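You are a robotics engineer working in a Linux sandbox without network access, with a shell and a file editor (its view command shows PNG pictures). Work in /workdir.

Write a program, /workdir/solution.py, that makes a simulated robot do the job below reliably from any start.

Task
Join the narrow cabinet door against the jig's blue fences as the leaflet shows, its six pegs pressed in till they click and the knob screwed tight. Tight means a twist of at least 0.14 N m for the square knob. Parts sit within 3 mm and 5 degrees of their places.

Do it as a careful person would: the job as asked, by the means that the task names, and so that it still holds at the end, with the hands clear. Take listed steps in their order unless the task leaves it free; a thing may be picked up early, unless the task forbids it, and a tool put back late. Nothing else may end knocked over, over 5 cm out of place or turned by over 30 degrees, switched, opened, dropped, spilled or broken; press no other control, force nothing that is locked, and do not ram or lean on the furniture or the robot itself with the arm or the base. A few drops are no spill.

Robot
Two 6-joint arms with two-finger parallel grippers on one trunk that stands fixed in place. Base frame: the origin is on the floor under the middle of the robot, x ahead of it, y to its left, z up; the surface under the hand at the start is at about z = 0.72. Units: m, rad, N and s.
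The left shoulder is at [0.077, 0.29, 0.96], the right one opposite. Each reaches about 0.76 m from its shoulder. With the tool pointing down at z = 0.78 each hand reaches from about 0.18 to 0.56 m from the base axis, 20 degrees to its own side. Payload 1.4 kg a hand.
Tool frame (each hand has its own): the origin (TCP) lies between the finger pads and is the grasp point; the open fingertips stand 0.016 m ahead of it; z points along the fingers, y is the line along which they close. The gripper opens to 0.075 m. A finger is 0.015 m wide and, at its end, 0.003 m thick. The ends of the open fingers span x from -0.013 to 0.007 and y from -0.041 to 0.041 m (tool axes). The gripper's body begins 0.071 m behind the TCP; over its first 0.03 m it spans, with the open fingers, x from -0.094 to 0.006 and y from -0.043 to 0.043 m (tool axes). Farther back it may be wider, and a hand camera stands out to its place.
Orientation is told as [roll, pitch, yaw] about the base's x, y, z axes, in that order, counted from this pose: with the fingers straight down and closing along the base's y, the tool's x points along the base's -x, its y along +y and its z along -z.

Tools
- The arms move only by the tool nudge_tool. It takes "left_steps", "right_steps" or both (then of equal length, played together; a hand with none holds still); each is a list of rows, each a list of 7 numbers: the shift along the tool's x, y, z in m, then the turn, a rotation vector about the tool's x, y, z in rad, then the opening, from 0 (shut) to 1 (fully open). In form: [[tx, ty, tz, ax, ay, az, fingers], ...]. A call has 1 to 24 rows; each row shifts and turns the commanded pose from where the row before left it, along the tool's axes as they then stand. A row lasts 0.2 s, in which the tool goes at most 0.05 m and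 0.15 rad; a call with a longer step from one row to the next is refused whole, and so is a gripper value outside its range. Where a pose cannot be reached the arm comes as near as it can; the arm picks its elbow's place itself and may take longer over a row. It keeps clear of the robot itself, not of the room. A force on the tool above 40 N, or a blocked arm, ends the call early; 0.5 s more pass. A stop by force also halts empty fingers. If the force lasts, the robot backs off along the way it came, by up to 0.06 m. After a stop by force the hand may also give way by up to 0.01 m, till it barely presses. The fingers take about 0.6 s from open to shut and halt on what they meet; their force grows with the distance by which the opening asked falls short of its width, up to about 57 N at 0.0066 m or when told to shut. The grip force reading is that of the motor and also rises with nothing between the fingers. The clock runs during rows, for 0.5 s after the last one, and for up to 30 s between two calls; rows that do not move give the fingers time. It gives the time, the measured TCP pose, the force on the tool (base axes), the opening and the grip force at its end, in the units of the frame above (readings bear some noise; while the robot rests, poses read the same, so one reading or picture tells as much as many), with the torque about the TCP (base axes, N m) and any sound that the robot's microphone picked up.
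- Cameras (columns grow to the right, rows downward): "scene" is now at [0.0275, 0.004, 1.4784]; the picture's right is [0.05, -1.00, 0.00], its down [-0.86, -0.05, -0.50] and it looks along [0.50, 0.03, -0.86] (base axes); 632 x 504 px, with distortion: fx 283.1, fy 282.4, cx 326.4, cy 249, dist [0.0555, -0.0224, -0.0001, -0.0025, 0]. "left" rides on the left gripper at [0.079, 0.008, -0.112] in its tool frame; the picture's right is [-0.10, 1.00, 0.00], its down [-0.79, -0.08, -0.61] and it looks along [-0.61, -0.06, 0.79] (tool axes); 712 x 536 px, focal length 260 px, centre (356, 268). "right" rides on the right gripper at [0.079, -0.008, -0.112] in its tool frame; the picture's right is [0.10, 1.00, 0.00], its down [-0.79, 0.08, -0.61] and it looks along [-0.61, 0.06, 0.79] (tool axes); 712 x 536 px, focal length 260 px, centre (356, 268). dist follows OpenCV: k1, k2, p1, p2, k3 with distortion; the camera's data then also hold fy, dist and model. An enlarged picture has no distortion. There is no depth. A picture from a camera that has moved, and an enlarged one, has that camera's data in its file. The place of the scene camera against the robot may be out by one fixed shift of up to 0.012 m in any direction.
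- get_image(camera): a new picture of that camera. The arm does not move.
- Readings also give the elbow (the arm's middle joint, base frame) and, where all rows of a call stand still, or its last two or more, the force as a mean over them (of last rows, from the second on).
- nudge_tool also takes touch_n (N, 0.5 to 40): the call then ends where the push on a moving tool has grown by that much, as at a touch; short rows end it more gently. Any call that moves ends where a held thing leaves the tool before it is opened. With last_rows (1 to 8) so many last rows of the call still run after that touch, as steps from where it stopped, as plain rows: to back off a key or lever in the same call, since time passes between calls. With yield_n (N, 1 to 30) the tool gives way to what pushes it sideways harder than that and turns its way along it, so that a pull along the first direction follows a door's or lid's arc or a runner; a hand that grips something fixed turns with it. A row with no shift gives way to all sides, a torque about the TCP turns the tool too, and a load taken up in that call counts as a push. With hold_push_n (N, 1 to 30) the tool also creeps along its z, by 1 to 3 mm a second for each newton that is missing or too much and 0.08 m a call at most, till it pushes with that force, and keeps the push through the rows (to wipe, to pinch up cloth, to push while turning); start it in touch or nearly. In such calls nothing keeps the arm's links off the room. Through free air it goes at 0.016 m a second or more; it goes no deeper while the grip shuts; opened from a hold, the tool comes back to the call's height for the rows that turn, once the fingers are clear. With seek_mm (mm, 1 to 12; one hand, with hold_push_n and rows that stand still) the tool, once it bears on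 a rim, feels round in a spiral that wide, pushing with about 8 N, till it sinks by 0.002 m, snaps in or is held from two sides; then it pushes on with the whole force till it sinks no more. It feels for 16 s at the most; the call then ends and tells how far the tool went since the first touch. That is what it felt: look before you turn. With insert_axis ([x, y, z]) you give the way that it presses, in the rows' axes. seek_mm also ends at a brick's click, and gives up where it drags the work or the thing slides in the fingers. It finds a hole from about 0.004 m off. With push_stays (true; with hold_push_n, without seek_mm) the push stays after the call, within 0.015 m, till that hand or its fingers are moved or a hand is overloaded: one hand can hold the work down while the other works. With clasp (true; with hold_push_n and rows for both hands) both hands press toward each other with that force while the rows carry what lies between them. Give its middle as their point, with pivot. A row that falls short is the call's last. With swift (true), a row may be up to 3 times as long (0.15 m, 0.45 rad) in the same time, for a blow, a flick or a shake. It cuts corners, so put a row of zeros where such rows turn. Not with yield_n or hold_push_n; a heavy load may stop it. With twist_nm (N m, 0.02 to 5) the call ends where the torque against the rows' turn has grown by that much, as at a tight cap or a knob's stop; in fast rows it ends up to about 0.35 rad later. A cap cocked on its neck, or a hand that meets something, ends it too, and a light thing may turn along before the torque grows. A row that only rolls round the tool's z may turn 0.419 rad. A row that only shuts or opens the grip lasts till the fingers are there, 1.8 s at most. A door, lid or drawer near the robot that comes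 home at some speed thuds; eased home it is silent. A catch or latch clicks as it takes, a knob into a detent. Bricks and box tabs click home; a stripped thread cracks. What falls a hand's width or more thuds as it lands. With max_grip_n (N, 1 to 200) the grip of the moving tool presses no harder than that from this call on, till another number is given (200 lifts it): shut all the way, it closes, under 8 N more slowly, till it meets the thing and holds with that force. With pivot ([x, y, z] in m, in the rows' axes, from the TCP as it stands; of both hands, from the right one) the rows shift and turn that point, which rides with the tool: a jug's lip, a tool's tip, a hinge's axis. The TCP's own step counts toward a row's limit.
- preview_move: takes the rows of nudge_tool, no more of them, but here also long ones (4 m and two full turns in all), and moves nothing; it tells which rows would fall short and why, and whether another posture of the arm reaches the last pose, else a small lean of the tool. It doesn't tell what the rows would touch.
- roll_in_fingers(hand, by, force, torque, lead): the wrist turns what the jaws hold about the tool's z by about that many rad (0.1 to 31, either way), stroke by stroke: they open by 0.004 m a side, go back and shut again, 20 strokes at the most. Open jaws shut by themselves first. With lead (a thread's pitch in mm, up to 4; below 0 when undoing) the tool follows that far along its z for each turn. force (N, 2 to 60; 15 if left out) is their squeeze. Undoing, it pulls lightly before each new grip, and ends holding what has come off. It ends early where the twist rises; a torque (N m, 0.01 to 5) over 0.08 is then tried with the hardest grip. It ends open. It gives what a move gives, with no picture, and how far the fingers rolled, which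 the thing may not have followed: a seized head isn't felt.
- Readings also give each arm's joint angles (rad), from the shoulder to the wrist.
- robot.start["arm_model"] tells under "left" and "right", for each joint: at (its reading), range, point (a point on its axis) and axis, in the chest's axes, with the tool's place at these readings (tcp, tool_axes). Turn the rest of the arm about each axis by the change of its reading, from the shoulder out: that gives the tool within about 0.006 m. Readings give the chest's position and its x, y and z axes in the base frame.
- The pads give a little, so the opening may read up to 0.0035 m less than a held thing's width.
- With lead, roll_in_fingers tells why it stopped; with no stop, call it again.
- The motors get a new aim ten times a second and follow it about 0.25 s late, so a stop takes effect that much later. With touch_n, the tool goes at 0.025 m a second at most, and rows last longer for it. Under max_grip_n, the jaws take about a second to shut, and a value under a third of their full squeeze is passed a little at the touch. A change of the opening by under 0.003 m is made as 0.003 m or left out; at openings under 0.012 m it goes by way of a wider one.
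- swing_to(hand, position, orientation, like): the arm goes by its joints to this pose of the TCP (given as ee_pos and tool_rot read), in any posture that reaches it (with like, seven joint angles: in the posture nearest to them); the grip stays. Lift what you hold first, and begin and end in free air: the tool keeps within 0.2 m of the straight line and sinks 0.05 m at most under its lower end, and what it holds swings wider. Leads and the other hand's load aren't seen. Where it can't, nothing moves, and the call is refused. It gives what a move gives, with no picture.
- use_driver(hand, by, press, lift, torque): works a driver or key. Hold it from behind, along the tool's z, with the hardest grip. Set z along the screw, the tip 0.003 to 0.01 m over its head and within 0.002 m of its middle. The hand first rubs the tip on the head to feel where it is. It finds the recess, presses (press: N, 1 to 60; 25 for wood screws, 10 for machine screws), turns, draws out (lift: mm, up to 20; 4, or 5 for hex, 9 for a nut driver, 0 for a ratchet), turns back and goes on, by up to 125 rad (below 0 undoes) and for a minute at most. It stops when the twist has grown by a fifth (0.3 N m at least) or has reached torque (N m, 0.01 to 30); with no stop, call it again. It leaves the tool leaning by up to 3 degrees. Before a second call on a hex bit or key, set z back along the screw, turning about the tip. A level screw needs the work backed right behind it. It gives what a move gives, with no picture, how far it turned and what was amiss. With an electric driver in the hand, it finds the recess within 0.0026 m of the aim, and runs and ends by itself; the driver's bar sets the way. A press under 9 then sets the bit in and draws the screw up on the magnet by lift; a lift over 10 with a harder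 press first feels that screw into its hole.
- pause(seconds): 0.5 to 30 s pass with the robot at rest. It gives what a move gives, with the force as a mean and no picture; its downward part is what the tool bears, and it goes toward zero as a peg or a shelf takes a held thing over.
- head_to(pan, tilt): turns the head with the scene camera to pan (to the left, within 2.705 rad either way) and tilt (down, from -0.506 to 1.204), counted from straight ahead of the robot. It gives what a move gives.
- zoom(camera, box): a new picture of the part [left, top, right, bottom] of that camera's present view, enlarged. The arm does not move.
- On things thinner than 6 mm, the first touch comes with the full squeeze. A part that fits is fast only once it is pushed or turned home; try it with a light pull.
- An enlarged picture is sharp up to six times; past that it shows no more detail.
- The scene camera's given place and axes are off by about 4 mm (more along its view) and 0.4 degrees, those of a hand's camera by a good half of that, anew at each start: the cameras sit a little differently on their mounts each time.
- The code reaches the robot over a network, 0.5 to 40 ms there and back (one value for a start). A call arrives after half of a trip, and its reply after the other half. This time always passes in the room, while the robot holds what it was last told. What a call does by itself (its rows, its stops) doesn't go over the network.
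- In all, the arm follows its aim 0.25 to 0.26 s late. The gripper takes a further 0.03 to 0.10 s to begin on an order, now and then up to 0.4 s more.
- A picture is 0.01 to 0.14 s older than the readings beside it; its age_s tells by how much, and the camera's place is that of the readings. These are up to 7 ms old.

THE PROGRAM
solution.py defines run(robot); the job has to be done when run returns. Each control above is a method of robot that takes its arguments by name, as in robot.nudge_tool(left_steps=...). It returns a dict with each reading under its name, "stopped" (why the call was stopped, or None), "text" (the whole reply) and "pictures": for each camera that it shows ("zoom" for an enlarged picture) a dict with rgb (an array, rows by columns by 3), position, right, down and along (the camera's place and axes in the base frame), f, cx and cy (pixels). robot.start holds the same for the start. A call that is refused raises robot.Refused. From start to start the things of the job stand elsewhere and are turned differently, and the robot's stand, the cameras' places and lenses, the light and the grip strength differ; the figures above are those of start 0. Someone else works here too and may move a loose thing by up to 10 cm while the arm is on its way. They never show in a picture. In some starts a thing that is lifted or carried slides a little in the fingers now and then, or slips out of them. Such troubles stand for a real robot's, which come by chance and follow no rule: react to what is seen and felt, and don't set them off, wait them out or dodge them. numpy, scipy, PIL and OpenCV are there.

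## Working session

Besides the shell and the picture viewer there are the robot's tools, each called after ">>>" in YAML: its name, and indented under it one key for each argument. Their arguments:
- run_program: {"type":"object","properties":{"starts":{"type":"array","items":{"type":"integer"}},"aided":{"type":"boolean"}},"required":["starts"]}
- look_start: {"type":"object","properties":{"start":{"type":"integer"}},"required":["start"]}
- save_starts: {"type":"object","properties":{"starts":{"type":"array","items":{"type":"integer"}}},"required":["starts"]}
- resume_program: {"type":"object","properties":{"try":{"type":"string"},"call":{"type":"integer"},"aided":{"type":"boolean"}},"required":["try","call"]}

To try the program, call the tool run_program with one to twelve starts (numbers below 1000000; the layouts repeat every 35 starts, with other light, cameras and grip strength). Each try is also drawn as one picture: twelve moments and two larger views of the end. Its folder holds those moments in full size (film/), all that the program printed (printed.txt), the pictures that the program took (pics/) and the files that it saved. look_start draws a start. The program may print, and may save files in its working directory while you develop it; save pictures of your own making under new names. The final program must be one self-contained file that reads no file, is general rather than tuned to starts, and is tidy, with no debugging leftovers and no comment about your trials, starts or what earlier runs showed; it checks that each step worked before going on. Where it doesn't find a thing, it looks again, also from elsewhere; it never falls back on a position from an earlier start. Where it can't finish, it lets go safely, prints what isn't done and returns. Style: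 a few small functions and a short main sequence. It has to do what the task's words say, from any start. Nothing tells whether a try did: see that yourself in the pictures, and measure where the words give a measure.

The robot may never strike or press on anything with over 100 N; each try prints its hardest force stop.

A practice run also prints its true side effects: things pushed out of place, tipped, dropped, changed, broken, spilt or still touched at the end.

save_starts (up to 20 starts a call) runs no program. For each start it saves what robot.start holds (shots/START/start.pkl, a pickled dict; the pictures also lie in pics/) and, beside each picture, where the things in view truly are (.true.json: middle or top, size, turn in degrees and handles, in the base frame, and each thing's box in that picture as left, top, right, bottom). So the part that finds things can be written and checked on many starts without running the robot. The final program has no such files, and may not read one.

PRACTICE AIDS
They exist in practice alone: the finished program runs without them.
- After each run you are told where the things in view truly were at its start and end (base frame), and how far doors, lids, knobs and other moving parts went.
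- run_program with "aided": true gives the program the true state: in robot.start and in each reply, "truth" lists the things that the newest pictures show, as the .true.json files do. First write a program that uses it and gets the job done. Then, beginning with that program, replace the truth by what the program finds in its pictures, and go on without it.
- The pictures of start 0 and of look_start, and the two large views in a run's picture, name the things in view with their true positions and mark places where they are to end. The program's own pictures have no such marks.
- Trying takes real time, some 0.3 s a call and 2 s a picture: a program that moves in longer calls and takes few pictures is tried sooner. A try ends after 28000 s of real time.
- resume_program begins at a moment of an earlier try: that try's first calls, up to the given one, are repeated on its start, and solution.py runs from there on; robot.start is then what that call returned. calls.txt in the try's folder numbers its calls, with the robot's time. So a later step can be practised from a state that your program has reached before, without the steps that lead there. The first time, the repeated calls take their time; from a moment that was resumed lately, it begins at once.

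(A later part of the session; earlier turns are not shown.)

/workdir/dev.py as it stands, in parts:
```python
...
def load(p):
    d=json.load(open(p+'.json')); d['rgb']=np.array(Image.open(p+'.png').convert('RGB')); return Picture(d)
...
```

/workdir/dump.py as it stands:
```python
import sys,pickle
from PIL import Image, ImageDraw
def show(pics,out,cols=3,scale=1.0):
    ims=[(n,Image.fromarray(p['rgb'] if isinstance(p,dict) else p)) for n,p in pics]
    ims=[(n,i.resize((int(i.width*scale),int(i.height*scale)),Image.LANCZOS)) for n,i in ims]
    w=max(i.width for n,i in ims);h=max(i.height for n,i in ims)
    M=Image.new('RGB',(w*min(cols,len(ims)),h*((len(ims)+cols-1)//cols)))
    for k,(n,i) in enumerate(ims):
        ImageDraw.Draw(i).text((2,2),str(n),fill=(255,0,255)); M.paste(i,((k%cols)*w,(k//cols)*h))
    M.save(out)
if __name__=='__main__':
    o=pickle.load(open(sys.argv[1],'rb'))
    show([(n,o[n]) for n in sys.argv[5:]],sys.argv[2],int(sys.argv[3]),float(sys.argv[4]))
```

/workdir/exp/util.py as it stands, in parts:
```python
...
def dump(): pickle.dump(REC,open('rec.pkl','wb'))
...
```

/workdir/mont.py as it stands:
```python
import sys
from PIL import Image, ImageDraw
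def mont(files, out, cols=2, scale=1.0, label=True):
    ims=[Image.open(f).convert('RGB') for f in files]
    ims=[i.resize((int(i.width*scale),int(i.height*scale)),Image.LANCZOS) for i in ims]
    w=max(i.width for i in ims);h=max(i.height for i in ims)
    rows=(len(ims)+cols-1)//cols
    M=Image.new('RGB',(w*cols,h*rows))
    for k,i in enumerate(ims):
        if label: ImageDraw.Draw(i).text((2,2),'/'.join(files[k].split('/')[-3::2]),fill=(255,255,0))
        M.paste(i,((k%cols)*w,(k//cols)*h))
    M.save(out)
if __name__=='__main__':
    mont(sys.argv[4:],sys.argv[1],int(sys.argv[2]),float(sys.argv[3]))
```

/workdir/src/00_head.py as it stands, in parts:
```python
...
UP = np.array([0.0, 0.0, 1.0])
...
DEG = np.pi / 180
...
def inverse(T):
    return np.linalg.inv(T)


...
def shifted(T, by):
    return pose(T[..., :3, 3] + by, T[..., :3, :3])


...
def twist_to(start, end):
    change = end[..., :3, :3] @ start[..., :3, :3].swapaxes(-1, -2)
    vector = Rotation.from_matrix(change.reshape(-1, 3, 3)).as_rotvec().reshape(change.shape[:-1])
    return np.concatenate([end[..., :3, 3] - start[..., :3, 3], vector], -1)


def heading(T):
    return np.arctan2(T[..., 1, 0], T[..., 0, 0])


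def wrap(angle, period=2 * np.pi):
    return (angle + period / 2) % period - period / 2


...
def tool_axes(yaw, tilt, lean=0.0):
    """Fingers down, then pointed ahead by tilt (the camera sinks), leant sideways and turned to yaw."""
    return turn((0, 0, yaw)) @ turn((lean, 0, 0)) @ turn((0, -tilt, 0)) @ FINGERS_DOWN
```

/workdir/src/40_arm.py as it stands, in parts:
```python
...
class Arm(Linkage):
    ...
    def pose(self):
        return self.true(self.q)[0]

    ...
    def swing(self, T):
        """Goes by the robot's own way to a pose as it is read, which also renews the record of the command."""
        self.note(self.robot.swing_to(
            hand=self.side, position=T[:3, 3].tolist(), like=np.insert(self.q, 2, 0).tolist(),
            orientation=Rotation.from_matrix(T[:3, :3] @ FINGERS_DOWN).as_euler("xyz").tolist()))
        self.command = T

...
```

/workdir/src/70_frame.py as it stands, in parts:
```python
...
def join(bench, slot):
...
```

```bash
cd /workdir && cat src/70_frame.py src/80_pegs.py src/89_work.py exp/util.py exp/e2.py; cat lg.sh ed.py build.py; ls runs | tail -20
```

```text
# ---------------------------------------------------------------- joining the frame

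Slot = namedtuple("Slot", "kind x y yaw short aside")
SLOTS = [Slot("stile", -0.021, -0.165, 0, np.arange(0.016, 0.12, 0.02), 0.004),
         Slot("rail", -0.065, -0.02, 0, (0.028, 0.04, 0.055), 0.011),
         Slot("panel", -0.065, -0.0925, 0, (0.019, 0.03, 0.045), 0.004),
         Slot("rail", -0.065, -0.165, 0, (0.028, 0.04, 0.055), 0.011),
         Slot("panel", -0.065, -0.2375, 0, (0.019, 0.03, 0.045), 0.004),
         Slot("knob rail", -0.065, -0.31, 0, (0.028, 0.04, 0.055), 0.011),
         Slot("stile", -0.109, -0.165, np.pi, (0.028,), 0.004)]
Face = namedtuple("Face", "reach floor top opening")
FRONTS = {"stile": Face(0.021, 0.004, 0.019, 0.07), "panel": Face(0.029, 0.0, 0.0113, 0.05),
          "rail": Face(0.0452, 0.0, 0.0114, 0.011)}
SIDES = {"stile": Face(0.165, 0.009, 0.019, 0.013), "panel": Face(0.052, 0.005, 0.0127, 0.013),
         "rail": Face(0.02, 0.009, 0.019, 0.013)}


def home_of(bench, slot):
    return bench.jig.pose @ flat(slot.x, slot.y, BOARD - TABLE, slot.yaw)


def offset(bench, part, slot):
    """How far the part lies beyond and to the left of its place, and by how much it is turned."""
    x, y, _ = apply(inverse(bench.jig.pose), part.place)
    return x - slot.x, y - slot.y, wrap(heading(part.pose) - heading(bench.jig.pose), np.pi)


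def touching(face, way, tilt):
    """The hand's pose, from the middle of a part's foot, with the fingers on the face that is pushed this way."""
    axes = tool_axes(0, tilt)
    fingers = hand_points(face.opening)[0][:2 * len(FINGER_POINTS)] @ axes.T
    floor = fingers[:, 2].min() - max(face.floor, 0.003)
    low = fingers[fingers[:, 2] < floor + face.top]
    contact = low[low @ way > (low @ way).max() - 0.0008].mean(0)
    return pose(-face.reach * way - (contact[0], contact[1], floor), axes)


def come_beside(bench, part, faces, way):
    """Lowers the fingers next to the part. Gives the arm, and its pose when it touches."""
    face = faces[part.kind.split()[-1]]
    holds = np.array([touching(face, way, tilt * DEG) for tilt in (41, 30, 48, 15)])
    along = bench.jig.pose[:3, :3] @ way

    def tools():
        askew = wrap(heading(part.pose) - heading(bench.jig.pose), np.pi)
        return shifted(pose(part.place, bench.jig.pose[:3, :3]) @ holds, np.cross(askew * UP, -face.reach * along))

    costs = np.array([strain(bench, arm, shifted(tools(), -0.005 * along), face.opening, [])
                      + strain(bench, arm, shifted(tools(), 0.03 * along), face.opening, bench.things)
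                      + 2 * (arm is not bench.active) + np.arange(len(holds)) for arm in bench.arms])
    if costs.min() == np.inf:
        raise Trouble(f"the {part.kind} can't be pushed")
    side, best = np.unravel_index(costs.argmin(), costs.shape)
    arm = bench.arms[side]
    arm.opening = face.opening
    bench.travel(arm, shifted(tools()[best], 0.025 * UP - 0.005 * along))
    find_again(bench, arm, part)
    touch = shifted(tools()[best], min(0, face.floor - 0.003) * UP)
    lower(arm, shifted(touch, -0.005 * along))
    arm.shift(arm.miss(touch) - 0.005 * along, touch_n=10)
    return arm, touch


def push_forward(bench, part, slot):
    forward = bench.jig.pose[:3, 0]
    arm, touch = come_beside(bench, part, FRONTS, np.array([1.0, 0, 0]))
    way = -offset(bench, part, slot)[0]
    arm.move(shifted(touch, (way + 0.001) * forward), pace=0.12, touch_n=18)
    short = arm.miss(shifted(touch, way * forward)) @ forward
    if short > -0.0005 and not arm.stopped:
        arm.shift((short + 0.002) * forward, touch_n=10)
    debug("pushed", arm, twist_to(shifted(touch, way * forward), arm.pose))
    part.pose = shifted(part.pose, forward * np.clip(-arm.miss(touch) @ forward, 0, way))
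    back = shifted(arm.pose, -0.005 * forward)
    arm.move(back, shifted(back, HOVER * UP - 0.015 * forward))
    find_again(bench, arm, part)


def nudge_aside(bench, part, slot, left):
    """The opening fingers shift the part till it lies this far to the left of its place."""
    sign = np.sign(left - offset(bench, part, slot)[1])
    arm, _ = come_beside(bench, part, SIDES, np.array([0, sign, 0]))
    find_again(bench, arm, part)
    way = left - offset(bench, part, slot)[1]
    gap = clearance(arm.pose[None], *hand_points(arm.width), [part])[0]
    debug("nudge", part.kind, arm.side, way * 1000, gap * 1000)
    narrow = arm.opening
    arm.grip(arm.width + 2 * (gap + sign * way))
    arm.grip(narrow)
    part.pose = shifted(part.pose, way * bench.jig.pose[:3, 1])
    arm.move(shifted(arm.pose, 0.025 * UP))
    find_again(bench, arm, part)


def slide_home(bench, part, slot):
    """First sideways into line, then forward into the groove, till a look shows it in its place."""
    pushed = False
    for _ in range(7):
        beyond, left, askew = offset(bench, part, slot)
        debug("offset", part.kind, beyond * 1000, left * 1000, askew / DEG)
        lowest = -0.0022 if slot.kind.endswith("rail") or slot.yaw else -0.008
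        if beyond < -0.01 and not lowest < left < 0.0005:
            nudge_aside(bench, part, slot, -0.0007)
        elif not pushed or beyond < -0.002 or abs(askew) * SIDES[part.kind.split()[-1]].reach > 0.002:
            push_forward(bench, part, slot)
            pushed = True
        elif left < {"panel": -0.0008, "stile": -0.0015}.get(part.kind, -0.003):
            nudge_aside(bench, part, slot, 0.0012)
        else:
            return
    raise Trouble(f"the {part.kind} does not go home")


def lined_up(bench, slot):
    """The part that already lies on the board in front of this slot, if any."""
    for part in bench.loose:
        beyond, left, askew = offset(bench, part, slot)
        facing = slot.kind != "stile" or np.cos(heading(part.pose) - heading(home_of(bench, slot))) > 0
        if part.kind == slot.kind and facing and part.place[2] > TABLE + 0.006 and abs(askew) < 0.1:
            if -slot.short[-1] - 0.01 < beyond < 0.003 and -0.015 < left < 0.004:
                return part
    return None


def join(bench, slot):
    home, part = home_of(bench, slot), lined_up(bench, slot)
    if part is None:
        flips = (0,) if slot.kind == "stile" else (0, np.pi)
        goals = [shifted(home, bench.jig.pose[:3, :3] @ (-short, -slot.aside, 0)) @ flat(0, 0, 0, flip)
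                 for short in slot.short for flip in flips]
        arm, goal = Route(bench, slot.kind, goals, 20 * np.repeat(slot.short, len(flips))).fetch()
        part = arm.held
        put_down(bench, arm, goal)
        find_again(bench, arm, part)
    slide_home(bench, part, slot)
    part.pose = home
    bench.loose.remove(part)
    bench.joined.append(part)

# ---------------------------------------------------------------- the pegs

HOLES = [(x, y) for y in (-0.31, -0.165, -0.02) for x in (-0.03, -0.1)]
PEG_TIP = np.array([0, 0, -0.017])


def stile_at(bench, hole):
    """The stile with this hole, and the hole's mouth on it."""
    place = apply(bench.jig.pose, (*hole, DOOR_TOP - TABLE))
    return min(((part, mouth) for part in bench.joined for mouth in part.shape.holes),
               key=lambda pair: norm(apply(pair[0].pose, pair[1]) - place))


def line_up(bench, arm, goal, part, spot, tip):
    """Brings the held thing's tip to just above a spot of the part, by looks from close by."""
    for _ in range(5):
        target = pose(apply(part.pose, spot) + 0.003 * UP - tip, goal[:3, :3]) @ arm.hold
        point = apply(inverse(arm.hold), tip)
        arm.settle(target, point, 0.0004, 3)
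        close = apply(part.pose, spot) + np.outer((0, 0.015), UP)
        if not bench.look(arm, part, sliding(0.0007, 0.002), close):
            raise Trouble(f"the {part.kind} is not where it was")
        miss = apply(part.pose, spot) - apply(arm.pose, point)
        debug("line", miss * 1000)
        if norm(miss[:2]) < 0.0006:
            break
    return point


def insert_peg(bench, arm, goal, stile, mouth):
    """Sets the held peg into the hole, deep enough to stand, and lets go."""
    peg = arm.held
    bench.travel(arm, shifted(goal @ arm.hold, 0.025 * UP))
    bench.look(arm)
    for _ in range(4):
        check_hold(arm)
        arm.move(shifted(goal @ arm.hold, 0.011 * UP), pace=0.3, touch_n=12)
        tip = line_up(bench, arm, goal, stile, mouth, PEG_TIP)
        arm.shift(apply(stile.pose, mouth) - 0.008 * UP - apply(arm.pose, tip), stride=0.002, touch_n=10)
        check_hold(arm)
        bench.look(arm)
        at = apply(arm.pose @ inverse(arm.hold), PEG_TIP) - apply(stile.pose, mouth)
        debug("tip", at * 1000, (arm.pose @ inverse(arm.hold))[:3, 2], arm.force)
        if at[2] < -0.004 and norm(at[:2]) < 0.004:
            peg.pose = pose(apply(stile.pose, mouth) + (0.017 + at[2]) * UP)
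            let_go(arm)
            return
        arm.shift((0.005 - at[2]) * UP)
    raise Trouble("the peg does not enter its hole")


def pressing_poses(point):
    """Poses of the shut hand with the fingers' lowest edge at the point, and a cost for each."""
    fingers, options = hand_points(0.0)[0][:2 * len(FINGER_POINTS)], []
    for yaw, tilt in itertools.product(np.arange(-90, 91, 15) * DEG, np.arange(0, 46, 7.5) * DEG):
        spots = fingers @ tool_axes(yaw, tilt).T
        edge = spots[spots[:, 2] < spots[:, 2].min() + 0.0003].mean(0)
        options.append((pose(point - edge, tool_axes(yaw, tilt)), 2 * tilt))
    return map(np.array, zip(*options))


def press_peg(bench, peg, stile, mouth):
    """Presses on the standing peg's head till it sits on the stile."""
    for force in (28, 34, 38):
        tools, costs = pressing_poses(apply(stile.pose, mouth) + 0.01 * UP)
        costs = np.array([strain(bench, arm, tools, 0.0, [peg]) + costs + 2 * (arm is not bench.active) for arm in bench.arms])
        side, best = np.unravel_index(costs.argmin(), costs.shape)
        arm, seated = bench.arms[side], tools[best]
        arm.opening = 0.0
        bench.travel(arm, shifted(seated, 0.022 * UP))
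        proud = peg_height(bench, arm, peg, stile, mouth)
        arm.settle(shifted(seated, (proud + 0.004) * UP))
        arm.shift(arm.miss(seated) - 0.014 * UP, stride=0.0015, touch_n=force)
        debug("pressed", arm.side, arm.miss(seated) * 1000, arm.force, arm.reply.keys())
        arm.move(shifted(arm.pose, 0.022 * UP))
        if peg_height(bench, arm, peg, stile, mouth) < 0.0008:
            return
    raise Trouble("the peg does not go home")


def peg_height(bench, arm, peg, stile, mouth):
    """How far the head of the peg in this hole stands off the stile."""
    peg.pose = pose((*apply(stile.pose, mouth)[:2], peg.place[2]))
    root = spread(0.0007, 0.0007, 0.004, 0.02, 0.02, 0)
    if bench.look(arm, peg, root, apply(peg.pose, peg.shape.points)) < 0.45:
        raise Trouble("the peg is not in its hole")
    debug("proud", (peg.place[2] - 0.005 - DOOR_TOP) * 1000)
    return peg.place[2] - 0.005 - DOOR_TOP


def set_peg(bench, hole):
    stile, mouth = stile_at(bench, hole)
    place = apply(stile.pose, mouth)
    peg = next((peg for peg in bench.loose if norm(peg.place - place - 0.008 * UP) < 0.008 and peg.pose[2, 2] > 0.9), None)
    if peg is None:
        goals = [flat(*place + 0.01 * UP, yaw) for yaw in np.arange(24) * 15 * DEG]
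        arm, goal = Route(bench, "peg", goals).fetch()
        peg = arm.held
        insert_peg(bench, arm, goal, stile, mouth)
    press_peg(bench, peg, stile, mouth)
    bench.loose.remove(peg)
    bench.joined.append(peg)

# ---------------------------------------------------------------- the job

def empty_hands(bench):
    """Puts back what a hand still holds, and frees the fingers."""
    for arm in bench.arms:
        if arm.held and arm.width < 0.003:
            arm.held = None
        if arm.held:
            put_down(bench, arm, arm.origin)


def attempt(bench, step, *arguments):
    """Does a step; after a mishap it looks at the table anew and tries again."""
    for tries_left in range(4, -1, -1):
        try:
            return step(bench, *arguments)
        except (Trouble, bench.robot.Refused):
            debug("trouble")
            if not tries_left:
                raise
        empty_hands(bench)
        bench.survey()

import pickle,time,traceback,sys
np.set_printoptions(precision=2,suppress=True,linewidth=200)
def overlay(fit,k=0):
    pic=fit.pictures[k]; im=pic.rgb.copy(); u=fit.project(pic,fit.visible())[0]
    for w in u: cv2.circle(im,(int(w[0]*16),int(w[1]*16)),10,(255,0,0),-1,cv2.LINE_AA,4)
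    return im
COUNT=[0]; LOG=[]; CALLS=[0]
def save(name,im):
    COUNT[0]+=1; cv2.imwrite(f'o{COUNT[0]:03d}_{name}.jpg',im[...,::-1]); return COUNT[0]
def mm(t): return np.r_[t[:3]*1000,t[3:]/DEG].round(1)
def log(*a):
    s=f'[{CALLS[0]}] '+' '.join(f'{x:.3f}' if isinstance(x,float) else str(x) for x in a)
    with open('log.txt','a') as f: f.write(s+'\n')
def debug(what,*a):
    if what=='look':
        fit,arm,focus=a; n=save('look',np.hstack([overlay(fit,k) for k in range(len(fit.pictures))])); P=fit.poses()
        log(f'o{n} look',arm.side,f'{fit.overall:.2f}','arm',mm(twist_to(fit.starts[0],P[0])),*([focus.kind,f'{fit.matches[0]:.2f}',mm(twist_to(fit.starts[1],P[1]))[[0,1,5]]] if focus else []))
    elif what=='hold':
        fit,arm,thing=a; n=save('hold',overlay(fit)); log(f'o{n} hold',thing.kind,f'{fit.matches[0]:.2f} w{arm.width*1000:.1f}',mm(twist_to(fit.starts[1],fit.poses()[1])))
    elif what=='grasp':
        arm,thing,target=a; log('grasp',arm.side,thing.kind,thing.place.round(3),'tilt',round(np.arcsin(-target[2,0])/DEG),'miss',mm(twist_to(target,arm.pose)),arm.force)
    elif what=='put':
        arm,thing,goal=a; log('put',arm.side,thing.kind,goal[:3,3].round(3),'miss',mm(twist_to(goal,arm.pose@inverse(arm.hold))),arm.force)
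    elif what=='peg':
        view,peg,seen=a; f=Fit([view.picture],view.camera,np.eye(4),FIXED,[(seen,FIXED)]); n=save('peg',overlay(f)); log(f'o{n} peg {seen.match:.2f}',mm(twist_to(peg.pose,seen.pose)))
    elif what=='shift':
        arm,by,before,step=a; log('  shift',(by*1000).round(1),'err',((arm.pose-before)[:3,3]*1000-by*1000).round(1),'dq',(step[:3]*1000).round(0),'q3 %.2f'%arm.q[2],arm.force)
    elif what=='trouble': log('TROUBLE',' < '.join(f.name for f in traceback.extract_tb(sys.exc_info()[2])[::-1]),repr(sys.exc_info()[1]))
    elif what=='pushed': log('pushed',mm(a[1]),a[0].force)
    else: log(what,*a)
REC=[]
_send=Arm.send
def _rec(self,commands,**o):
    q0,c0=self.q,self.command; r=_send(self,commands,**o)
    REC.append(dict(call=CALLS[0],side=self.side,q0=q0,c0=c0,commands=np.array(commands),q=self.q,c=self.command,lead=self.lead,read=self.read,pose=self.pose,o=o,reply={k:v for k,v in self.reply.items() if k!='pictures'},by=sys._getframe(2).f_code.co_name))
    return r
Arm.send=_rec
def dump(): pickle.dump(REC,open('rec.pkl','wb'))
class Counted:
    def __init__(s,r): s.r=r; s.start=r.start; s.Refused=r.Refused
    def __getattr__(s,n):
        f=getattr(s.r,n)
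        def g(**k):
            CALLS[0]+=1; r=f(**k)
            extra=[l for l in r['text'].split('\n') if l and not l.startswith(('left_','right_','left joints','right joints','time','chest','head','stops so'))] if n in('nudge_tool','roll_in_fingers','pause','swing_to') else []
            if extra: log('   >',' | '.join(extra)[:260])
            return r
        return g
def checkpoint(b,name):
    th=lambda t:(t.kind,t.pose)
    d=dict(start={k:v for k,v in b.robot.start.items() if k!='truth'},jig=b.jig.pose,leaflet=b.leaflet.pose,head=b.head,front=b.front,left=b.left,loose=list(map(th,b.loose)),joined=list(map(th,b.joined)),
      active=b.arms.index(b.active) if b.active else None,arms=[{k:getattr(a,k) for k in 'errors covariance q opening read command mount width force taut'.split()} for a in b.arms],calls=CALLS[0])
    pickle.dump(d,open(f'cp_{name}.pkl','wb')); log('CHECKPOINT',name)
def restore(robot,path):
    d=pickle.load(open(path,'rb')); r=Counted(robot); r.start=d['start']; CALLS[0]=d['calls']
    b=Bench.__new__(Bench); b.robot=r; b.arms=[Arm(r,'left'),Arm(r,'right')]
    for a,s in zip(b.arms,d['arms']): a.__dict__.update(s)
    b.jig,b.leaflet=Thing('jig',d['jig']),Thing('leaflet',d['leaflet']); b.head,b.front,b.left=d['head'],d['front'],d['left']
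    b.loose,b.joined=[Thing(*t) for t in d['loose']],[Thing(*t) for t in d['joined']]; b.active=None if d['active'] is None else b.arms[d['active']]
    b.furnish(); return b
def bare_arms(robot,n):
    now=robot.start; r=Counted(robot); r.start=pickle.load(open(f'/workdir/shots/{n}/start.pkl','rb')); arms=[Arm(r,'left'),Arm(r,'right')]
    for a in arms: a.note(now); a.command=a.read; a.opening=a.width
    return arms
def run(robot):
    t0=time.time()
    try:
        b=Bench(Counted(robot)); log('missing',b.missing(),'front',b.front,'left',b.left,'jig',b.jig.place)
        for arm in b.arms: b.calibrate(arm)
        for slot in SLOTS:
            attempt(b,join,slot); log('JOINED',slot.kind,time.time()-t0)
        checkpoint(b,'frame'); b.use(None)
        print('done')
    except Exception as e:
        log(traceback.format_exc()); print('FAILED',repr(e))
    dump()
#!/bin/bash
# lg.sh RUN [from-call] [to-call] : compact log
awk -v a=${2:-0} -v b=${3:-99999} '{n=substr($1,2)+0} /^\[/{on=(n>=a&&n<=b)} on' runs/$1/log.txt | grep -v '^ *[~^]*$' | sed -E 's/ +/ /g; s/\[ /[/g; s/ \]/]/g' | cut -c1-${W:-150}
def sub(p,a,b):
    p=p if '/' in p or '.' in p else __import__('glob').glob(f'/workdir/src/{p}*.py')[0]
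    s=open(p).read(); assert s.count(a)>=1,(p,a); open(p,'w').write(s.replace(a,b))
def between(p,a,b,new):
    p=p if '/' in p or '.' in p else __import__('glob').glob(f'/workdir/src/{p}*.py')[0]
    s=open(p).read(); i=s.index(a); j=s.index(b,i) if b else len(s); open(p,'w').write(s[:i]+new+s[j:])
import glob,sys
parts=sorted(glob.glob('src/[0-8]*.py'))+(sys.argv[1:] or ['src/90_main.py'])
open('solution.py','w').write('\n'.join(open(f).read() for f in parts))
012_start3
012_start5
012_start8
013_start17
014_start0
014_start20
014_start4
014_start6
015_start4
015_start8
016_start0
016_start4
017_start4
018_start4
019_start0
020_start0
021_start0
021_start4
021_start6
021_start8
```

```bash
cd /workdir && ./lg.sh 021_start4 | grep -v '  shift' | sed -n 10,90p
```

```text
[30] plan stile left 2.154 0.820
[34] o9 look left 0.94 arm [-0.4 0.3 -2. -0. -0.2 -0.1] stile 0.97 [0.4 -0.5 -0.]
[37] shift [0.6 0.1 1.6] err [-0.4 2.3 -0.2] dq [-2. -6. 3.] q3 1.77 [1.2 -1.1 -0.1]
[38] shift [0.4 -2.3 0.2] err [-0.2 0.4 -0.1] dq [4. 0. -5.] q3 1.77 [0.3 0.6 0.1]
[39] shift [0.2 -0.4 -4.9] err [1.7 -1.8 -0.4] dq [0. 21. -13.] q3 1.74 [-1.2 1.2 0.7]
[40] shift [-1.7 1.8 0.4] err [-0.6 0.9 -0.2] dq [0. -4. 9.] q3 1.76 [-0.1 -1. -1.1]
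[41] shift [0.6 -0.9 0.2] err [2.7 -3.1 0.6] dq [1. 0. -3.] q3 1.74 [-1.2 0.4 0.7]
[41] grasp left stile [0.29 0.12 0.72] tilt -20 miss [2.7 -3.1 0.6 0.1 -0.1 -0.1] [-1.2 0.4 0.7]
[44] o10 hold stile 0.99 w41.9 [-0.6 0. 0.2 -0. 0.1 -0.]
[47] o11 hold stile 0.94 w41.9 [-0.1 -0. -0. -0. 0.4 -0.]
[48] o12 look left 1.00 arm [-0.1 0.1 2.3 0.3 -0.1 0.1]
[50] shift [-0.4 -0.7 1.4] err [-3.3 0.3 -1.8] dq [2. -5. 3.] q3 1.20 [2.9 0.3 -1.9]
[51] shift [3.4 -0.2 1.8] err [0.4 0.4 -0.5] dq [-1. 2. -11.] q3 1.19 [0. 0.7 -1.1]
[52] shift [-0.6 -0.4 -5.] err [-0.1 -0.2 1.] dq [1. 14. -8.] q3 1.19 [-1.8 0.4 1.]
[52] put left stile [0.53 0.11 0.73] miss [-0.2 -0.2 0.5 0.4 -0.4 -0.2] [-1.8 0.4 1.]
[55] o13 look left 0.97 arm [-0.8 0.1 0. 0.2 0.1 0.] stile 0.95 [-0.4 0.8 -0.2]
[55] offset stile -16.569 -3.476 -0.221
[57] o14 look left 0.87 arm [0.3 0.3 0.1 0.1 0.2 0.1] stile 0.96 [-0.6 -1.3 0.]
[59] shift [2.6 -0.4 2.4] err [0.2 -1.2 1.6] dq [-2. -2. -5.] q3 1.92 [0.1 -0.2 -1.1]
[60] shift [-0.2 1.2 -1.6] err [-0.4 -0.7 -0.2] dq [-2. 4. -0.] q3 1.92 [0.3 0. 1.1]
[61] shift [0.4 0.7 -4.8] err [-0.5 -0.6 -0.4] dq [-2. 15. -8.] q3 1.91 [-1.8 0.6 1.2]
[63] shift [3.2 -0. 0.] err [-2.9 0.1 -0.7] dq [-3. 6. -11.] q3 1.80 [-3.9 -0.1 3.]
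[63] pushed [-0.9 0.3 -1.5 0.2 1.4 -0.1] [-3.9 -0.1 3.]
[65] o15 look left 0.86 arm [0.4 0. 0.4 0. -0. -0.1] stile 0.97 [-0.1 0.1 0.2]
[65] offset stile -1.030 -4.736 -0.065
[67] o16 look left 0.88 arm [-0.7 -0.9 -0.9 0.3 0. -0.2] stile 0.95 [2.8 1.5 -0.2]
[69] shift [0.4 -2.3 1.5] err [2.6 -1.5 2.2] dq [2. 2. -7.] q3 0.69 [0.9 -0.6 0.2]
[70] shift [-2.6 1.5 -2.2] err [1.4 -0.9 1.9] dq [1. -5. 15.] q3 0.69 [2.8 -2.5 0.2]
[71] shift [-1.4 0.9 -6.9] err [2.2 -1.5 2.1] dq [0. 14. -4.] q3 0.68 [-1.2 1. 0.9]
[72] o17 look left 0.84 arm [0.7 0.7 1.7 -0.2 -0.1 0.1] stile 0.96 [-1.4 -0.3 -0.1]
[72] nudge stile left 4.715 4.957
[76] o18 look left 0.84 arm [1.1 -0.2 0.3 0.1 -0. -0.1] stile 0.97 [3.1 -1.9 -0.3]
[76] offset stile 3.495 -0.692 -0.673
[76] JOINED stile 106.496
[76] plan rail left 4.608 0.608
[78] o19 look left 0.88 arm [-0.2 -0.7 0.3 0. -0. 0.] rail 0.87 [-0.5 -0.3 -0.]
[81] shift [2.2 1.4 -0.3] err [0.2 0.1 0.1] dq [-1. 5. -9.] q3 2.14 [1.1 0.4 0.8]
[82] shift [-0.2 -0.1 -5.1] err [-0.5 -0.3 0.4] dq [0. 23. -11.] q3 2.13 [-1.3 0.5 0.8]
[82] grasp left rail [0.35 0.43 0.72] tilt 10 miss [-0.5 -0.3 0.4 -0.3 0.8 -0.2] [-1.3 0.5 0.8]
[85] o20 hold rail 0.94 w39.0 [-0.8 -0.1 1.1 -0. 0. 0.]
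[87] o21 hold rail 0.91 w39.0 [-0.3 -0. 0.4 0.1 -0.1 0.]
[88] o22 look left 0.91 arm [0.1 0.1 0.7 -0. 0. -0.]
[90] shift [2.5 0.8 1.3] err [0.8 -1.2 0.4] dq [-3. -0. -6.] q3 1.57 [-1.1 0.3 0.4]
[91] shift [-1. 1.2 -0.4] err [-3.6 -0.5 -1.1] dq [-3. -1. 3.] q3 1.59 [1.5 -0.6 -2.1]
[92] shift [3.8 0.5 -4.3] err [-1.5 -0.5 -0.] dq [-2. 22. -21.] q3 1.57 [-1.7 -0.4 -0.2]
[92] put left rail [0.48 0.24 0.73] miss [-1.6 -0.5 -0.5 0.1 0.4 -0.1] [-1.7 -0.4 -0.2]
[95] o23 look left 0.91 arm [0.1 0.5 0. 0. 0.1 0.] rail 0.87 [1.2 -0.5 -0.2]
[95] offset rail -28.389 -11.931 -0.201
[97] o24 look left 0.88 arm [0.6 -0.3 0.5 -0.1 -0.3 0.] rail 0.85 [-0.2 -0.4 0.2]
[99] shift [4.5 0.5 2.8] err [1.2 -1.4 2.1] dq [-4. -1. -10.] q3 2.19 [-0.2 0.1 -1.9]
[100] shift [-1.2 1.4 -2.1] err [-0.9 -0.9 -0.8] dq [-3. 4. 2.] q3 2.19 [-0.2 -0.7 0.6]
[101] shift [0.9 0.9 -4.2] err [2.6 -1.8 1.7] dq [-3. 16. -9.] q3 2.18 [-2. 0.9 0.9]
[102] o25 look left 0.87 arm [-0.1 -0.7 -0. -0.1 -0.1 -0.] rail 0.89 [0.1 -0.1 -0.]
[102] nudge rail left 11.683 5.853
[106] o26 look left 0.87 arm [0.5 0.7 0. -0. -0.1 0.1] rail 0.86 [0.8 -1.8 1.1]
[106] offset rail -27.746 -2.482 1.051
[108] o27 look left 0.87 arm [-0.4 -0.5 -0.5 0. -0. -0.1] rail 0.83 [-0.2 0.4 0.2]
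[110] shift [4.9 -0.4 1.8] err [-0.2 -1. 0.2] dq [-2. 4. -13.] q3 2.20 [-2.1 0.2 1.8]
[111] shift [0.2 1. -0.2] err [-2.9 -0.3 -1.4] dq [-2. 1. -0.] q3 2.21 [0.6 0.1 0.1]
[112] shift [2.9 0.3 -3.6] err [0.4 -0.7 1.3] dq [-2. 19. -16.] q3 2.19 [-1.3 -0.1 0.7]
[113] o28 look left 0.84 arm [-0.3 -0.6 0.1 -0. -0. -0.] rail 0.85 [0.1 -0.3 -0.3]
[113] nudge rail left 1.671 4.110
[117] o29 look left 0.88 arm [0.7 0.6 0.4 0. -0. 0.1] rail 0.81 [-0. -0.4 -0.1]
[117] offset rail -27.871 -1.092 0.813
[119] o30 look left 0.88 arm [-0.4 -0.1 -0.5 -0.1 -0.1 -0.] rail 0.95 [-0.5 0.6 -0.1]
[121] shift [4.1 -1.7 2.1] err [0.8 -0.9 1.6] dq [3. -1. -9.] q3 2.52 [0.8 -1. -1.1]
[122] shift [-0.8 0.9 -1.6] err [-1.9 0.1 -1.3] dq [-2. 5. -0.] q3 2.53 [-0.5 0.1 1.5]
[123] > stopped in row 3 (left hand): the force on the tool changed by as much as was asked; the commanded pose now lies on the row's line, as far alo
[124] shift [1.9 -0.1 -3.7] err [-2.1 0.1 0.4] dq [-1. 20. -14.] q3 2.51 [-1.6 -1. 5.5]
[125] > stopped in row 3 (left hand): the force on the tool changed by as much as was asked; the commanded pose now lies on the row's line, as far alo
[126] pushed [-35.3 0.5 0.1 0.1 2.5 -0.2] [-4.3 0.4 7.9]
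[128] o31 look left 0.85 arm [0.4 0.7 -0. -0.1 -0.1 0.1] rail 0.90 [0.3 -0. -0.]
[128] offset rail -28.167 -0.494 0.654
[130] o32 look left 0.87 arm [-0. -0.3 -0.2 0.1 0. -0.1] rail 0.94 [-0.1 -0.1 -0.3]
[132] shift [2.8 0.5 1.7] err [2.4 -1.3 3.1] dq [-3. -2. -5.] q3 2.52 [-0.3 0.3 -0.5]
[133] shift [-2.4 1.3 -3.1] err [-3.8 0.6 -2.4] dq [-3. 8. 2.] q3 2.53 [-0.2 -0.2 1.]
[134] > stopped in row 3 (left hand): the force on the tool changed by as much as was asked; the commanded pose now lies on the row's line, as far alo
[135] shift [3.8 -0.6 -2.6] err [-2.4 0.4 0.] dq [-0. 19. -18.] q3 2.52 [-2.4 0.1 7.8]
[136] > stopped in row 3 (left hand): the force on the tool changed by as much as was asked; the commanded pose now lies on the row's line, as far alo
[137] pushed [-35.5 0.8 -0.1 0.3 2.2 -0.2] [-4.2 0. 8.1]
[139] o33 look left 0.85 arm [0.3 0.6 0.1 -0.1 -0.1 0.1] rail 0.88 [0.1 0.1 0.2]
```

```bash
cd /workdir && ls runs/021_start4 | head -40 && python3 mont.py tmp/m.png 2 1.0 runs/021_start4/o015_look.jpg runs/021_start4/o016_look.jpg runs/021_start4/o018_look.jpg runs/021_start4/o030_look.jpg
```

```text
calls.txt
film
film.png
log.txt
o001_look.jpg
o002_look.jpg
o003_look.jpg
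o004_look.jpg
o005_look.jpg
o006_look.jpg
o007_look.jpg
o008_look.jpg
o009_look.jpg
o010_hold.jpg
o011_hold.jpg
o012_look.jpg
o013_look.jpg
o014_look.jpg
o015_look.jpg
o016_look.jpg
o017_look.jpg
o018_look.jpg
o019_look.jpg
o020_hold.jpg
o021_hold.jpg
o022_look.jpg
o023_look.jpg
o024_look.jpg
o025_look.jpg
o026_look.jpg
o027_look.jpg
o028_look.jpg
o029_look.jpg
o030_look.jpg
o031_look.jpg
o032_look.jpg
o033_look.jpg
o034_look.jpg
o035_look.jpg
o036_look.jpg
```

View /workdir/tmp/m.png

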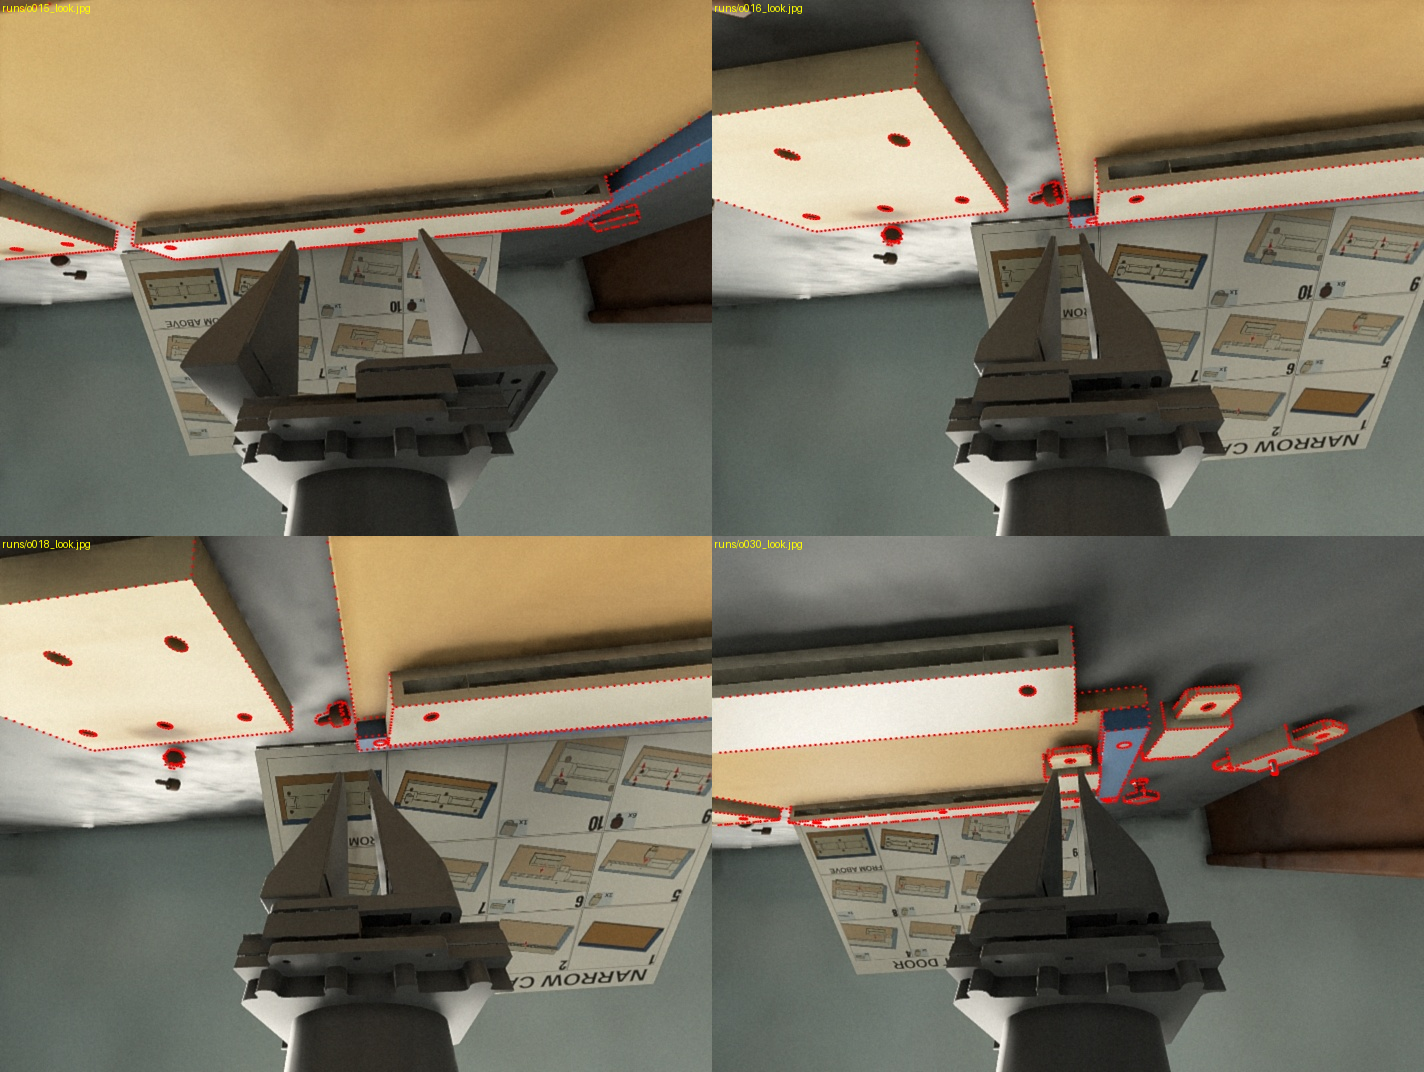

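```bash
cd /workdir && ls exp && grep -l preview exp/* && cat exp/e3.py exp/e4.py 2>/dev/null | head -60; cat sim.py; cat sim2.sh; head -c 1500 runs/013_start17/printed.txt
```

```text
e1.py
e2.py
e3.py
e4.py
e5.py
e6.py
util.py
exp/e1.py
exp/e4.py
def run(robot):
    b=Bench(Counted(robot)); arm=b.arms[1]; b.calibrate(arm)
    T=pose(apply(b.jig.pose,(-0.07,-0.25,0.06)),tool_axes(0.5,45*DEG))
    b.travel(arm,T); b.look(arm)
    rows=[]; q0=arm.readings_for(arm.command,arm.q); rng=np.random.default_rng(1)
    steps=list(np.r_[np.arange(1,13),np.arange(11,-13,-1),np.arange(-11,1)][:,None]*0.0015*np.array([.6,1,1,1.4,1.4,1.4]))
    steps+=list(rng.normal(size=(30,6))*0.01)
    for d in steps:
        c=arm.chain(q0+d)[0]; arm.send([c,c])
        pic=arm.picture(); tool=arm.pose
        fit=Fit([pic],tool,arm.mount,spread(*[.004]*3,*[.02]*3),[(t,FIXED) for t in b.things if t.kind!='peg'],[b.leaflet,*gripper_things(tool,arm.width)]).refine((9,7,5,4,3,3,2))
        seen=arm.solve(fit.poses()[0],arm.q)[0]
        rows.append(np.r_[q0+d,arm.q,seen,np.array(arm.reply['right_joint angles'])[JOINTS],fit.overall,arm.force])
    np.save('out.npy',rows)
def run(robot):
    arms=[Arm(robot,'left'),Arm(robot,'right')]
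    for a in arms: a.swing(a.parking)
    a=arms[0]; seen=set()
    for yaw,tilt,z,y in ((-90,0,.78,.05),(-90,20,.73,.05),(-90,45,.73,.05),(-90,20,.78,.05),(0,0,.73,.3),(0,-38,.73,.2),(90,20,.73,.35),(-45,20,.73,.1)):
        T=pose((.36,y,z),tool_axes(yaw*DEG,tilt*DEG)); P=np.array([a.command,shifted(T,.1*UP),T]+[shifted(T,(-.1-.01*k,0,0)) for k in range(20)])
        rows=[[*s,.7] for s in twist_to(np.eye(4),inverse(P[:-1])@P[1:]).tolist()]
        r=robot.preview_move(left_steps=rows); log(yaw,tilt,z,r['text'][:420].replace('\n',' / '))
    T=pose((.42,.15,.86),tool_axes(-2.0,50*DEG)); a.swing(T); save('a',a.picture().rgb); pickle.dump(robot.get_image(camera='left')['pictures']['left'],open('a.pkl','wb'))
    robot.head_to(pan=0.,tilt=1.2); save('b',robot.get_image(camera='scene')['pictures']['scene']['rgb'])
"""offline planning harness: perfect arms, no pictures"""
exec(open('dev.py').read())
import traceback
VERB='-v' in sys.argv
class Refused(Exception): pass
class Fake:
    Refused=Refused
    def __init__(s,start):
        s.start=start; s.L={h:Linkage(start,h) for h in ('left','right')}; s.calls=0
        for l in s.L.values(): l.errors=l.errors*0
        s.cmd={h:read_pose(start,h) for h in s.L}; s.q={h:l.zero for h,l in s.L.items()}; s.w={h:.075 for h in s.L}; s.rows=0
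    def reply(s):
        r={'stopped':None,'text':''}
        for h,l in s.L.items():
            T=l.chain(s.q[h])[0]; r[h+'_ee_pos']=T[:3,3]; r[h+'_tool_rot']=Rotation.from_matrix(T[:3,:3]@FINGERS_DOWN).as_euler('xyz'); r[h+'_width']=s.w[h]; r[h+'_ft_force']=[0,0,0]; r[h+'_joint angles']=np.insert(s.q[h],2,0); r[h+'_moment']=[0,0,0]
        return r
    def nudge_tool(s,**k):
        s.calls+=1
        for h in s.L:
            for row in k.get(h+'_steps',[]):
                assert norm(row[:3])<=.05 and norm(row[3:6])<=.15 and 0<=row[6]<=1,row
                s.cmd[h]=s.cmd[h]@pose(row[:3],turn(row[3:6])); s.w[h]=max(row[6]*.075,.014); s.rows+=1
            if h+'_steps' in k: s.q[h]=s.L[h].solve(s.cmd[h],s.q[h],40)[0]
        return s.reply()
    def swing_to(s,hand,position,orientation,**k):
        s.calls+=1; s.cmd[hand]=pose(position,Rotation.from_euler('xyz',orientation).as_matrix()@FINGERS_DOWN); s.q[hand]=s.L[hand].solve(s.cmd[hand])[0]; return s.reply()
FRICTION_LAG=FRICTION_LAG*0; USUAL_ERRORS=USUAL_ERRORS*0
Bench.look=lambda *a,**k:1.0
Bench.survey=lambda s:s.use(None)
Arm.find_mount=lambda s:True
check_hold=lambda arm:None
find_peg_again=lambda *a:None
HEIGHTS=itertools.cycle((0.004,0.0))
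def peg_height(bench,arm,peg,stile,mouth):
    h=next(HEIGHTS); peg.pose=pose(apply(stile.pose,mouth)+(0.005+h)*UP); return h
NOTE=[]
def debug(what,*a):
    if what=='grasp': NOTE.append(f"{a[0].side[0].upper()}{round(np.arcsin(-a[2][2,0])/DEG)}")
    if what=='trouble': NOTE.append('TROUBLE('+'<'.join(f.name for f in traceback.extract_tb(sys.exc_info()[2])[:0:-1])+': '+str(sys.exc_info()[1])+')')
    if what=='plan' and VERB: print('   ',*a)
def make(n):
    start=pickle.load(open(f'shots/{n}/start.pkl','rb')); r=Fake(start)
    L=pickle.load(open('layouts.pkl','rb'))[n]
    b=Bench.__new__(Bench); b.robot=r; b.arms=[Arm(r,'left'),Arm(r,'right')]; b.joined=[]; b.active=None
    for a in b.arms: a.swing(a.parking)
    b.jig=Thing('jig',L['jig']); b.leaflet=Thing('leaflet',L['leaflet']); b.loose=[Thing(*t) for t in L['loose']]
    b.front=b.jig.place[0]-.23; b.left=b.jig.place[1]+.23; b.furnish(); return b
def trial(n,parts):
    b=make(n); t0=time.time(); NOTE.clear()
    try:
        if 'f' in parts:
            for a in b.arms: b.calibrate(a)
        for slot in SLOTS:
            if 'f' in parts: NOTE.append('|'); attempt(b,join,slot)
            else:
                p=next(t for t in b.loose if t.kind==slot.kind); b.loose.remove(p); b.joined.append(p); p.pose=home_of(b,slot)
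        for hole in HOLES if 'p' in parts else ():
            if any(t.kind=='peg' for t in b.loose): NOTE.append('|'); attempt(b,set_peg,hole)
        if 'k' in parts: NOTE.append('|'); attempt(b,fit_knob)
        res='ok'
    except Trouble as e: res='FAIL'
    seen=[]
    for x in NOTE:
        if not (x.startswith('TROUBLE') and x in seen): seen.append(x)
    print(n,res,b.robot.calls,f'{time.time()-t0:.0f}s',' '.join(seen),flush=True)
if __name__=='__main__':
    for n in eval(sys.argv[2]): trial(n,sys.argv[1])
export OMP_NUM_THREADS=1 OPENBLAS_NUM_THREADS=1
(timeout 570 python sim.py $1 "list(${2:-range(35)})[::2]" > /tmp/a.txt 2>&1 &  timeout 570 python sim.py $1 "list(${2:-range(35)})[1::2]" > /tmp/b.txt 2>&1; wait); cat /tmp/a.txt /tmp/b.txt | grep -v '^ *[~^]*$' | sort -n -s | cut -c1-${W:-200}
```

```bash
cd /workdir && grep -l "short" runs/*/log.txt | head; cut -c1-520 runs/020_start0/log.txt | head -4; python3 - <<'E'
exec(open('dev.py').read())
L=pickle.load(open('layouts.pkl','rb'))
for n in range(35):
    st=sorted([(T[0,3],T[1,3],wrap(heading(T),np.pi)/DEG) for k,T in L[n]['loose'] if k=='stile'])
    r=min(T[0,3] for k,T in L[n]['loose'] if k!='stile')
    print(n,'jig %.3f %.3f'%tuple(L[n]['jig'][:2,3]),' '.join('(%.3f %.2f %3.0f)'%s for s in st),'minx other %.3f'%r)
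E
```

```text
runs/012_start8/log.txt
runs/013_start17/log.txt
runs/014_start0/log.txt
runs/014_start20/log.txt
runs/014_start4/log.txt
runs/014_start6/log.txt
runs/021_start0/log.txt
runs/021_start4/log.txt
runs/021_start6/log.txt
[0] read [ 0.44 -0.05  0.76] [-0.045, -0.746, 0.025]
[3] [448.9 -48.3 763.1] [-0.7, 1.4, 1.8]
[3] [457.3 -46.6 763.6] [-1.3, 0.7, 1.2]
[3] [465.5 -46.2 764.4] [-0.9, 1.1, 0.8]
0 jig 0.625 0.275 (0.344 0.09  -3) (0.411 0.11   0) minx other 0.378
1 jig 0.575 0.225 (0.292 0.08  -4) (0.365 0.08   2) minx other 0.306
2 jig 0.575 0.125 (0.282 0.01  -1) (0.367 -0.02  -2) minx other 0.304
3 jig 0.525 0.225 (0.226 0.01  -1) (0.320 0.05   0) minx other 0.243
4 jig 0.575 0.275 (0.297 0.12   4) (0.381 0.10  -2) minx other 0.355
5 jig 0.525 0.175 (0.225 -0.01   0) (0.320 0.01  -1) minx other 0.265
6 jig 0.625 0.225 (0.346 0.11  -4) (0.419 0.06   1) minx other 0.346
7 jig 0.575 0.125 (0.294 -0.08   1) (0.362 -0.04   0) minx other 0.291
8 jig 0.575 0.275 (0.283 0.07   1) (0.368 0.09   2) minx other 0.287
9 jig 0.575 0.125 (0.276 -0.03  -1) (0.364 -0.04  -2) minx other 0.286
10 jig 0.575 0.225 (0.280 0.18  -1) (0.361 0.06   0) minx other 0.297
11 jig 0.475 0.225 (0.188 0.03   0) (0.261 0.06   0) minx other 0.219
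12 jig 0.525 0.225 (0.233 0.14  -4) (0.307 0.06   0) minx other 0.290
13 jig 0.625 0.125 (0.323 -0.01  -1) (0.407 -0.02   0) minx other 0.343
14 jig 0.525 0.325 (0.247 0.14   0) (0.310 0.16   1) minx other 0.288
15 jig 0.625 0.375 (0.330 0.16  -1) (0.415 0.19  -2) minx other 0.347
16 jig 0.575 0.225 (0.282 0.07  -3) (0.361 0.06   0) minx other 0.340
17 jig 0.475 0.225 (0.196 0.07   0) (0.260 0.06   1) minx other 0.212
18 jig 0.625 0.325 (0.353 0.11  -1) (0.417 0.14   0) minx other 0.368
19 jig 0.575 0.175 (0.276 -0.02  -3) (0.371 0.02  -1) minx other 0.323
20 jig 0.625 0.275 (0.339 0.10   4) (0.412 0.11  -1) minx other 0.407
21 jig 0.575 0.325 (0.298 0.09   2) (0.363 0.15   0) minx other 0.284
22 jig 0.625 0.125 (0.326 -0.06  -2) (0.413 -0.03  -2) minx other 0.336
23 jig 0.575 0.225 (0.294 0.02   3) (0.369 0.06   1) minx other 0.298
24 jig 0.625 0.275 (0.334 0.13  -2) (0.411 0.11   0) minx other 0.331
25 jig 0.625 0.275 (0.345 0.16   1) (0.415 0.13  -3) minx other 0.355
26 jig 0.625 0.175 (0.329 0.00   1) (0.408 -0.01  -1) minx other 0.351
27 jig 0.525 0.125 (0.235 -0.06  -3) (0.311 -0.04   0) minx other 0.275
28 jig 0.625 0.325 (0.339 -0.08  -5) (0.427 0.18  89) minx other 0.298
29 jig 0.525 0.175 (0.218 0.11   6) (0.301 0.03   1) minx other 0.258
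30 jig 0.575 0.225 (0.285 0.07  -5) (0.361 0.06   0) minx other 0.290
31 jig 0.525 0.275 (0.234 0.12   0) (0.314 0.13   0) minx other 0.241
32 jig 0.525 0.175 (0.234 0.04   5) (0.312 0.02   0) minx other 0.249
33 jig 0.625 0.175 (0.321 0.04   0) (0.416 0.03  -3) minx other 0.343
34 jig 0.625 0.225 (0.326 0.05   1) (0.411 0.06   0) minx other 0.319
```

```bash
cd /workdir && cat > exp/e7.py <<'E'
def run(robot):
    arms=[Arm(robot,'left'),Arm(robot,'right')]
    for a in arms: a.swing(a.parking)
    rng=np.random.default_rng(int(robot.start['left_ee_pos'][0]*1e4)); out=[]
    for k in range(70):
        a=arms[k%2]; y=rng.uniform(-.1,.45)*a.sign; z=rng.choice([.735,.735,.78]); 
        ahead=np.arctan2(y-.3*a.sign,.2)
        yaw=ahead+rng.uniform(-1.8,1.8); tilt=rng.uniform(-.7,.8); lean=rng.choice([0,0,rng.uniform(-.5,.5)])
        T=pose((.34,y,z),tool_axes(yaw,tilt,lean)); P=np.array([a.command,shifted(T,.1*UP),T]+[shifted(T,(-.01*k,0,0)) for k in range(1,23)])
        rows=[[*s,.7] for s in twist_to(np.eye(4),inverse(P[:-1])@P[1:]).tolist()]
        try: r=robot.preview_move(**{a.side+'_steps':rows})
        except robot.Refused as e: continue
        out.append((a.side,P,(yaw,tilt,lean),r['text'],{k:v for k,v in r.items() if k not in('text','pictures')}))
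    pickle.dump(out,open('out.pkl','wb'))
E
python3 build.py exp/util.py exp/e7.py
```

```text
(no output)
```

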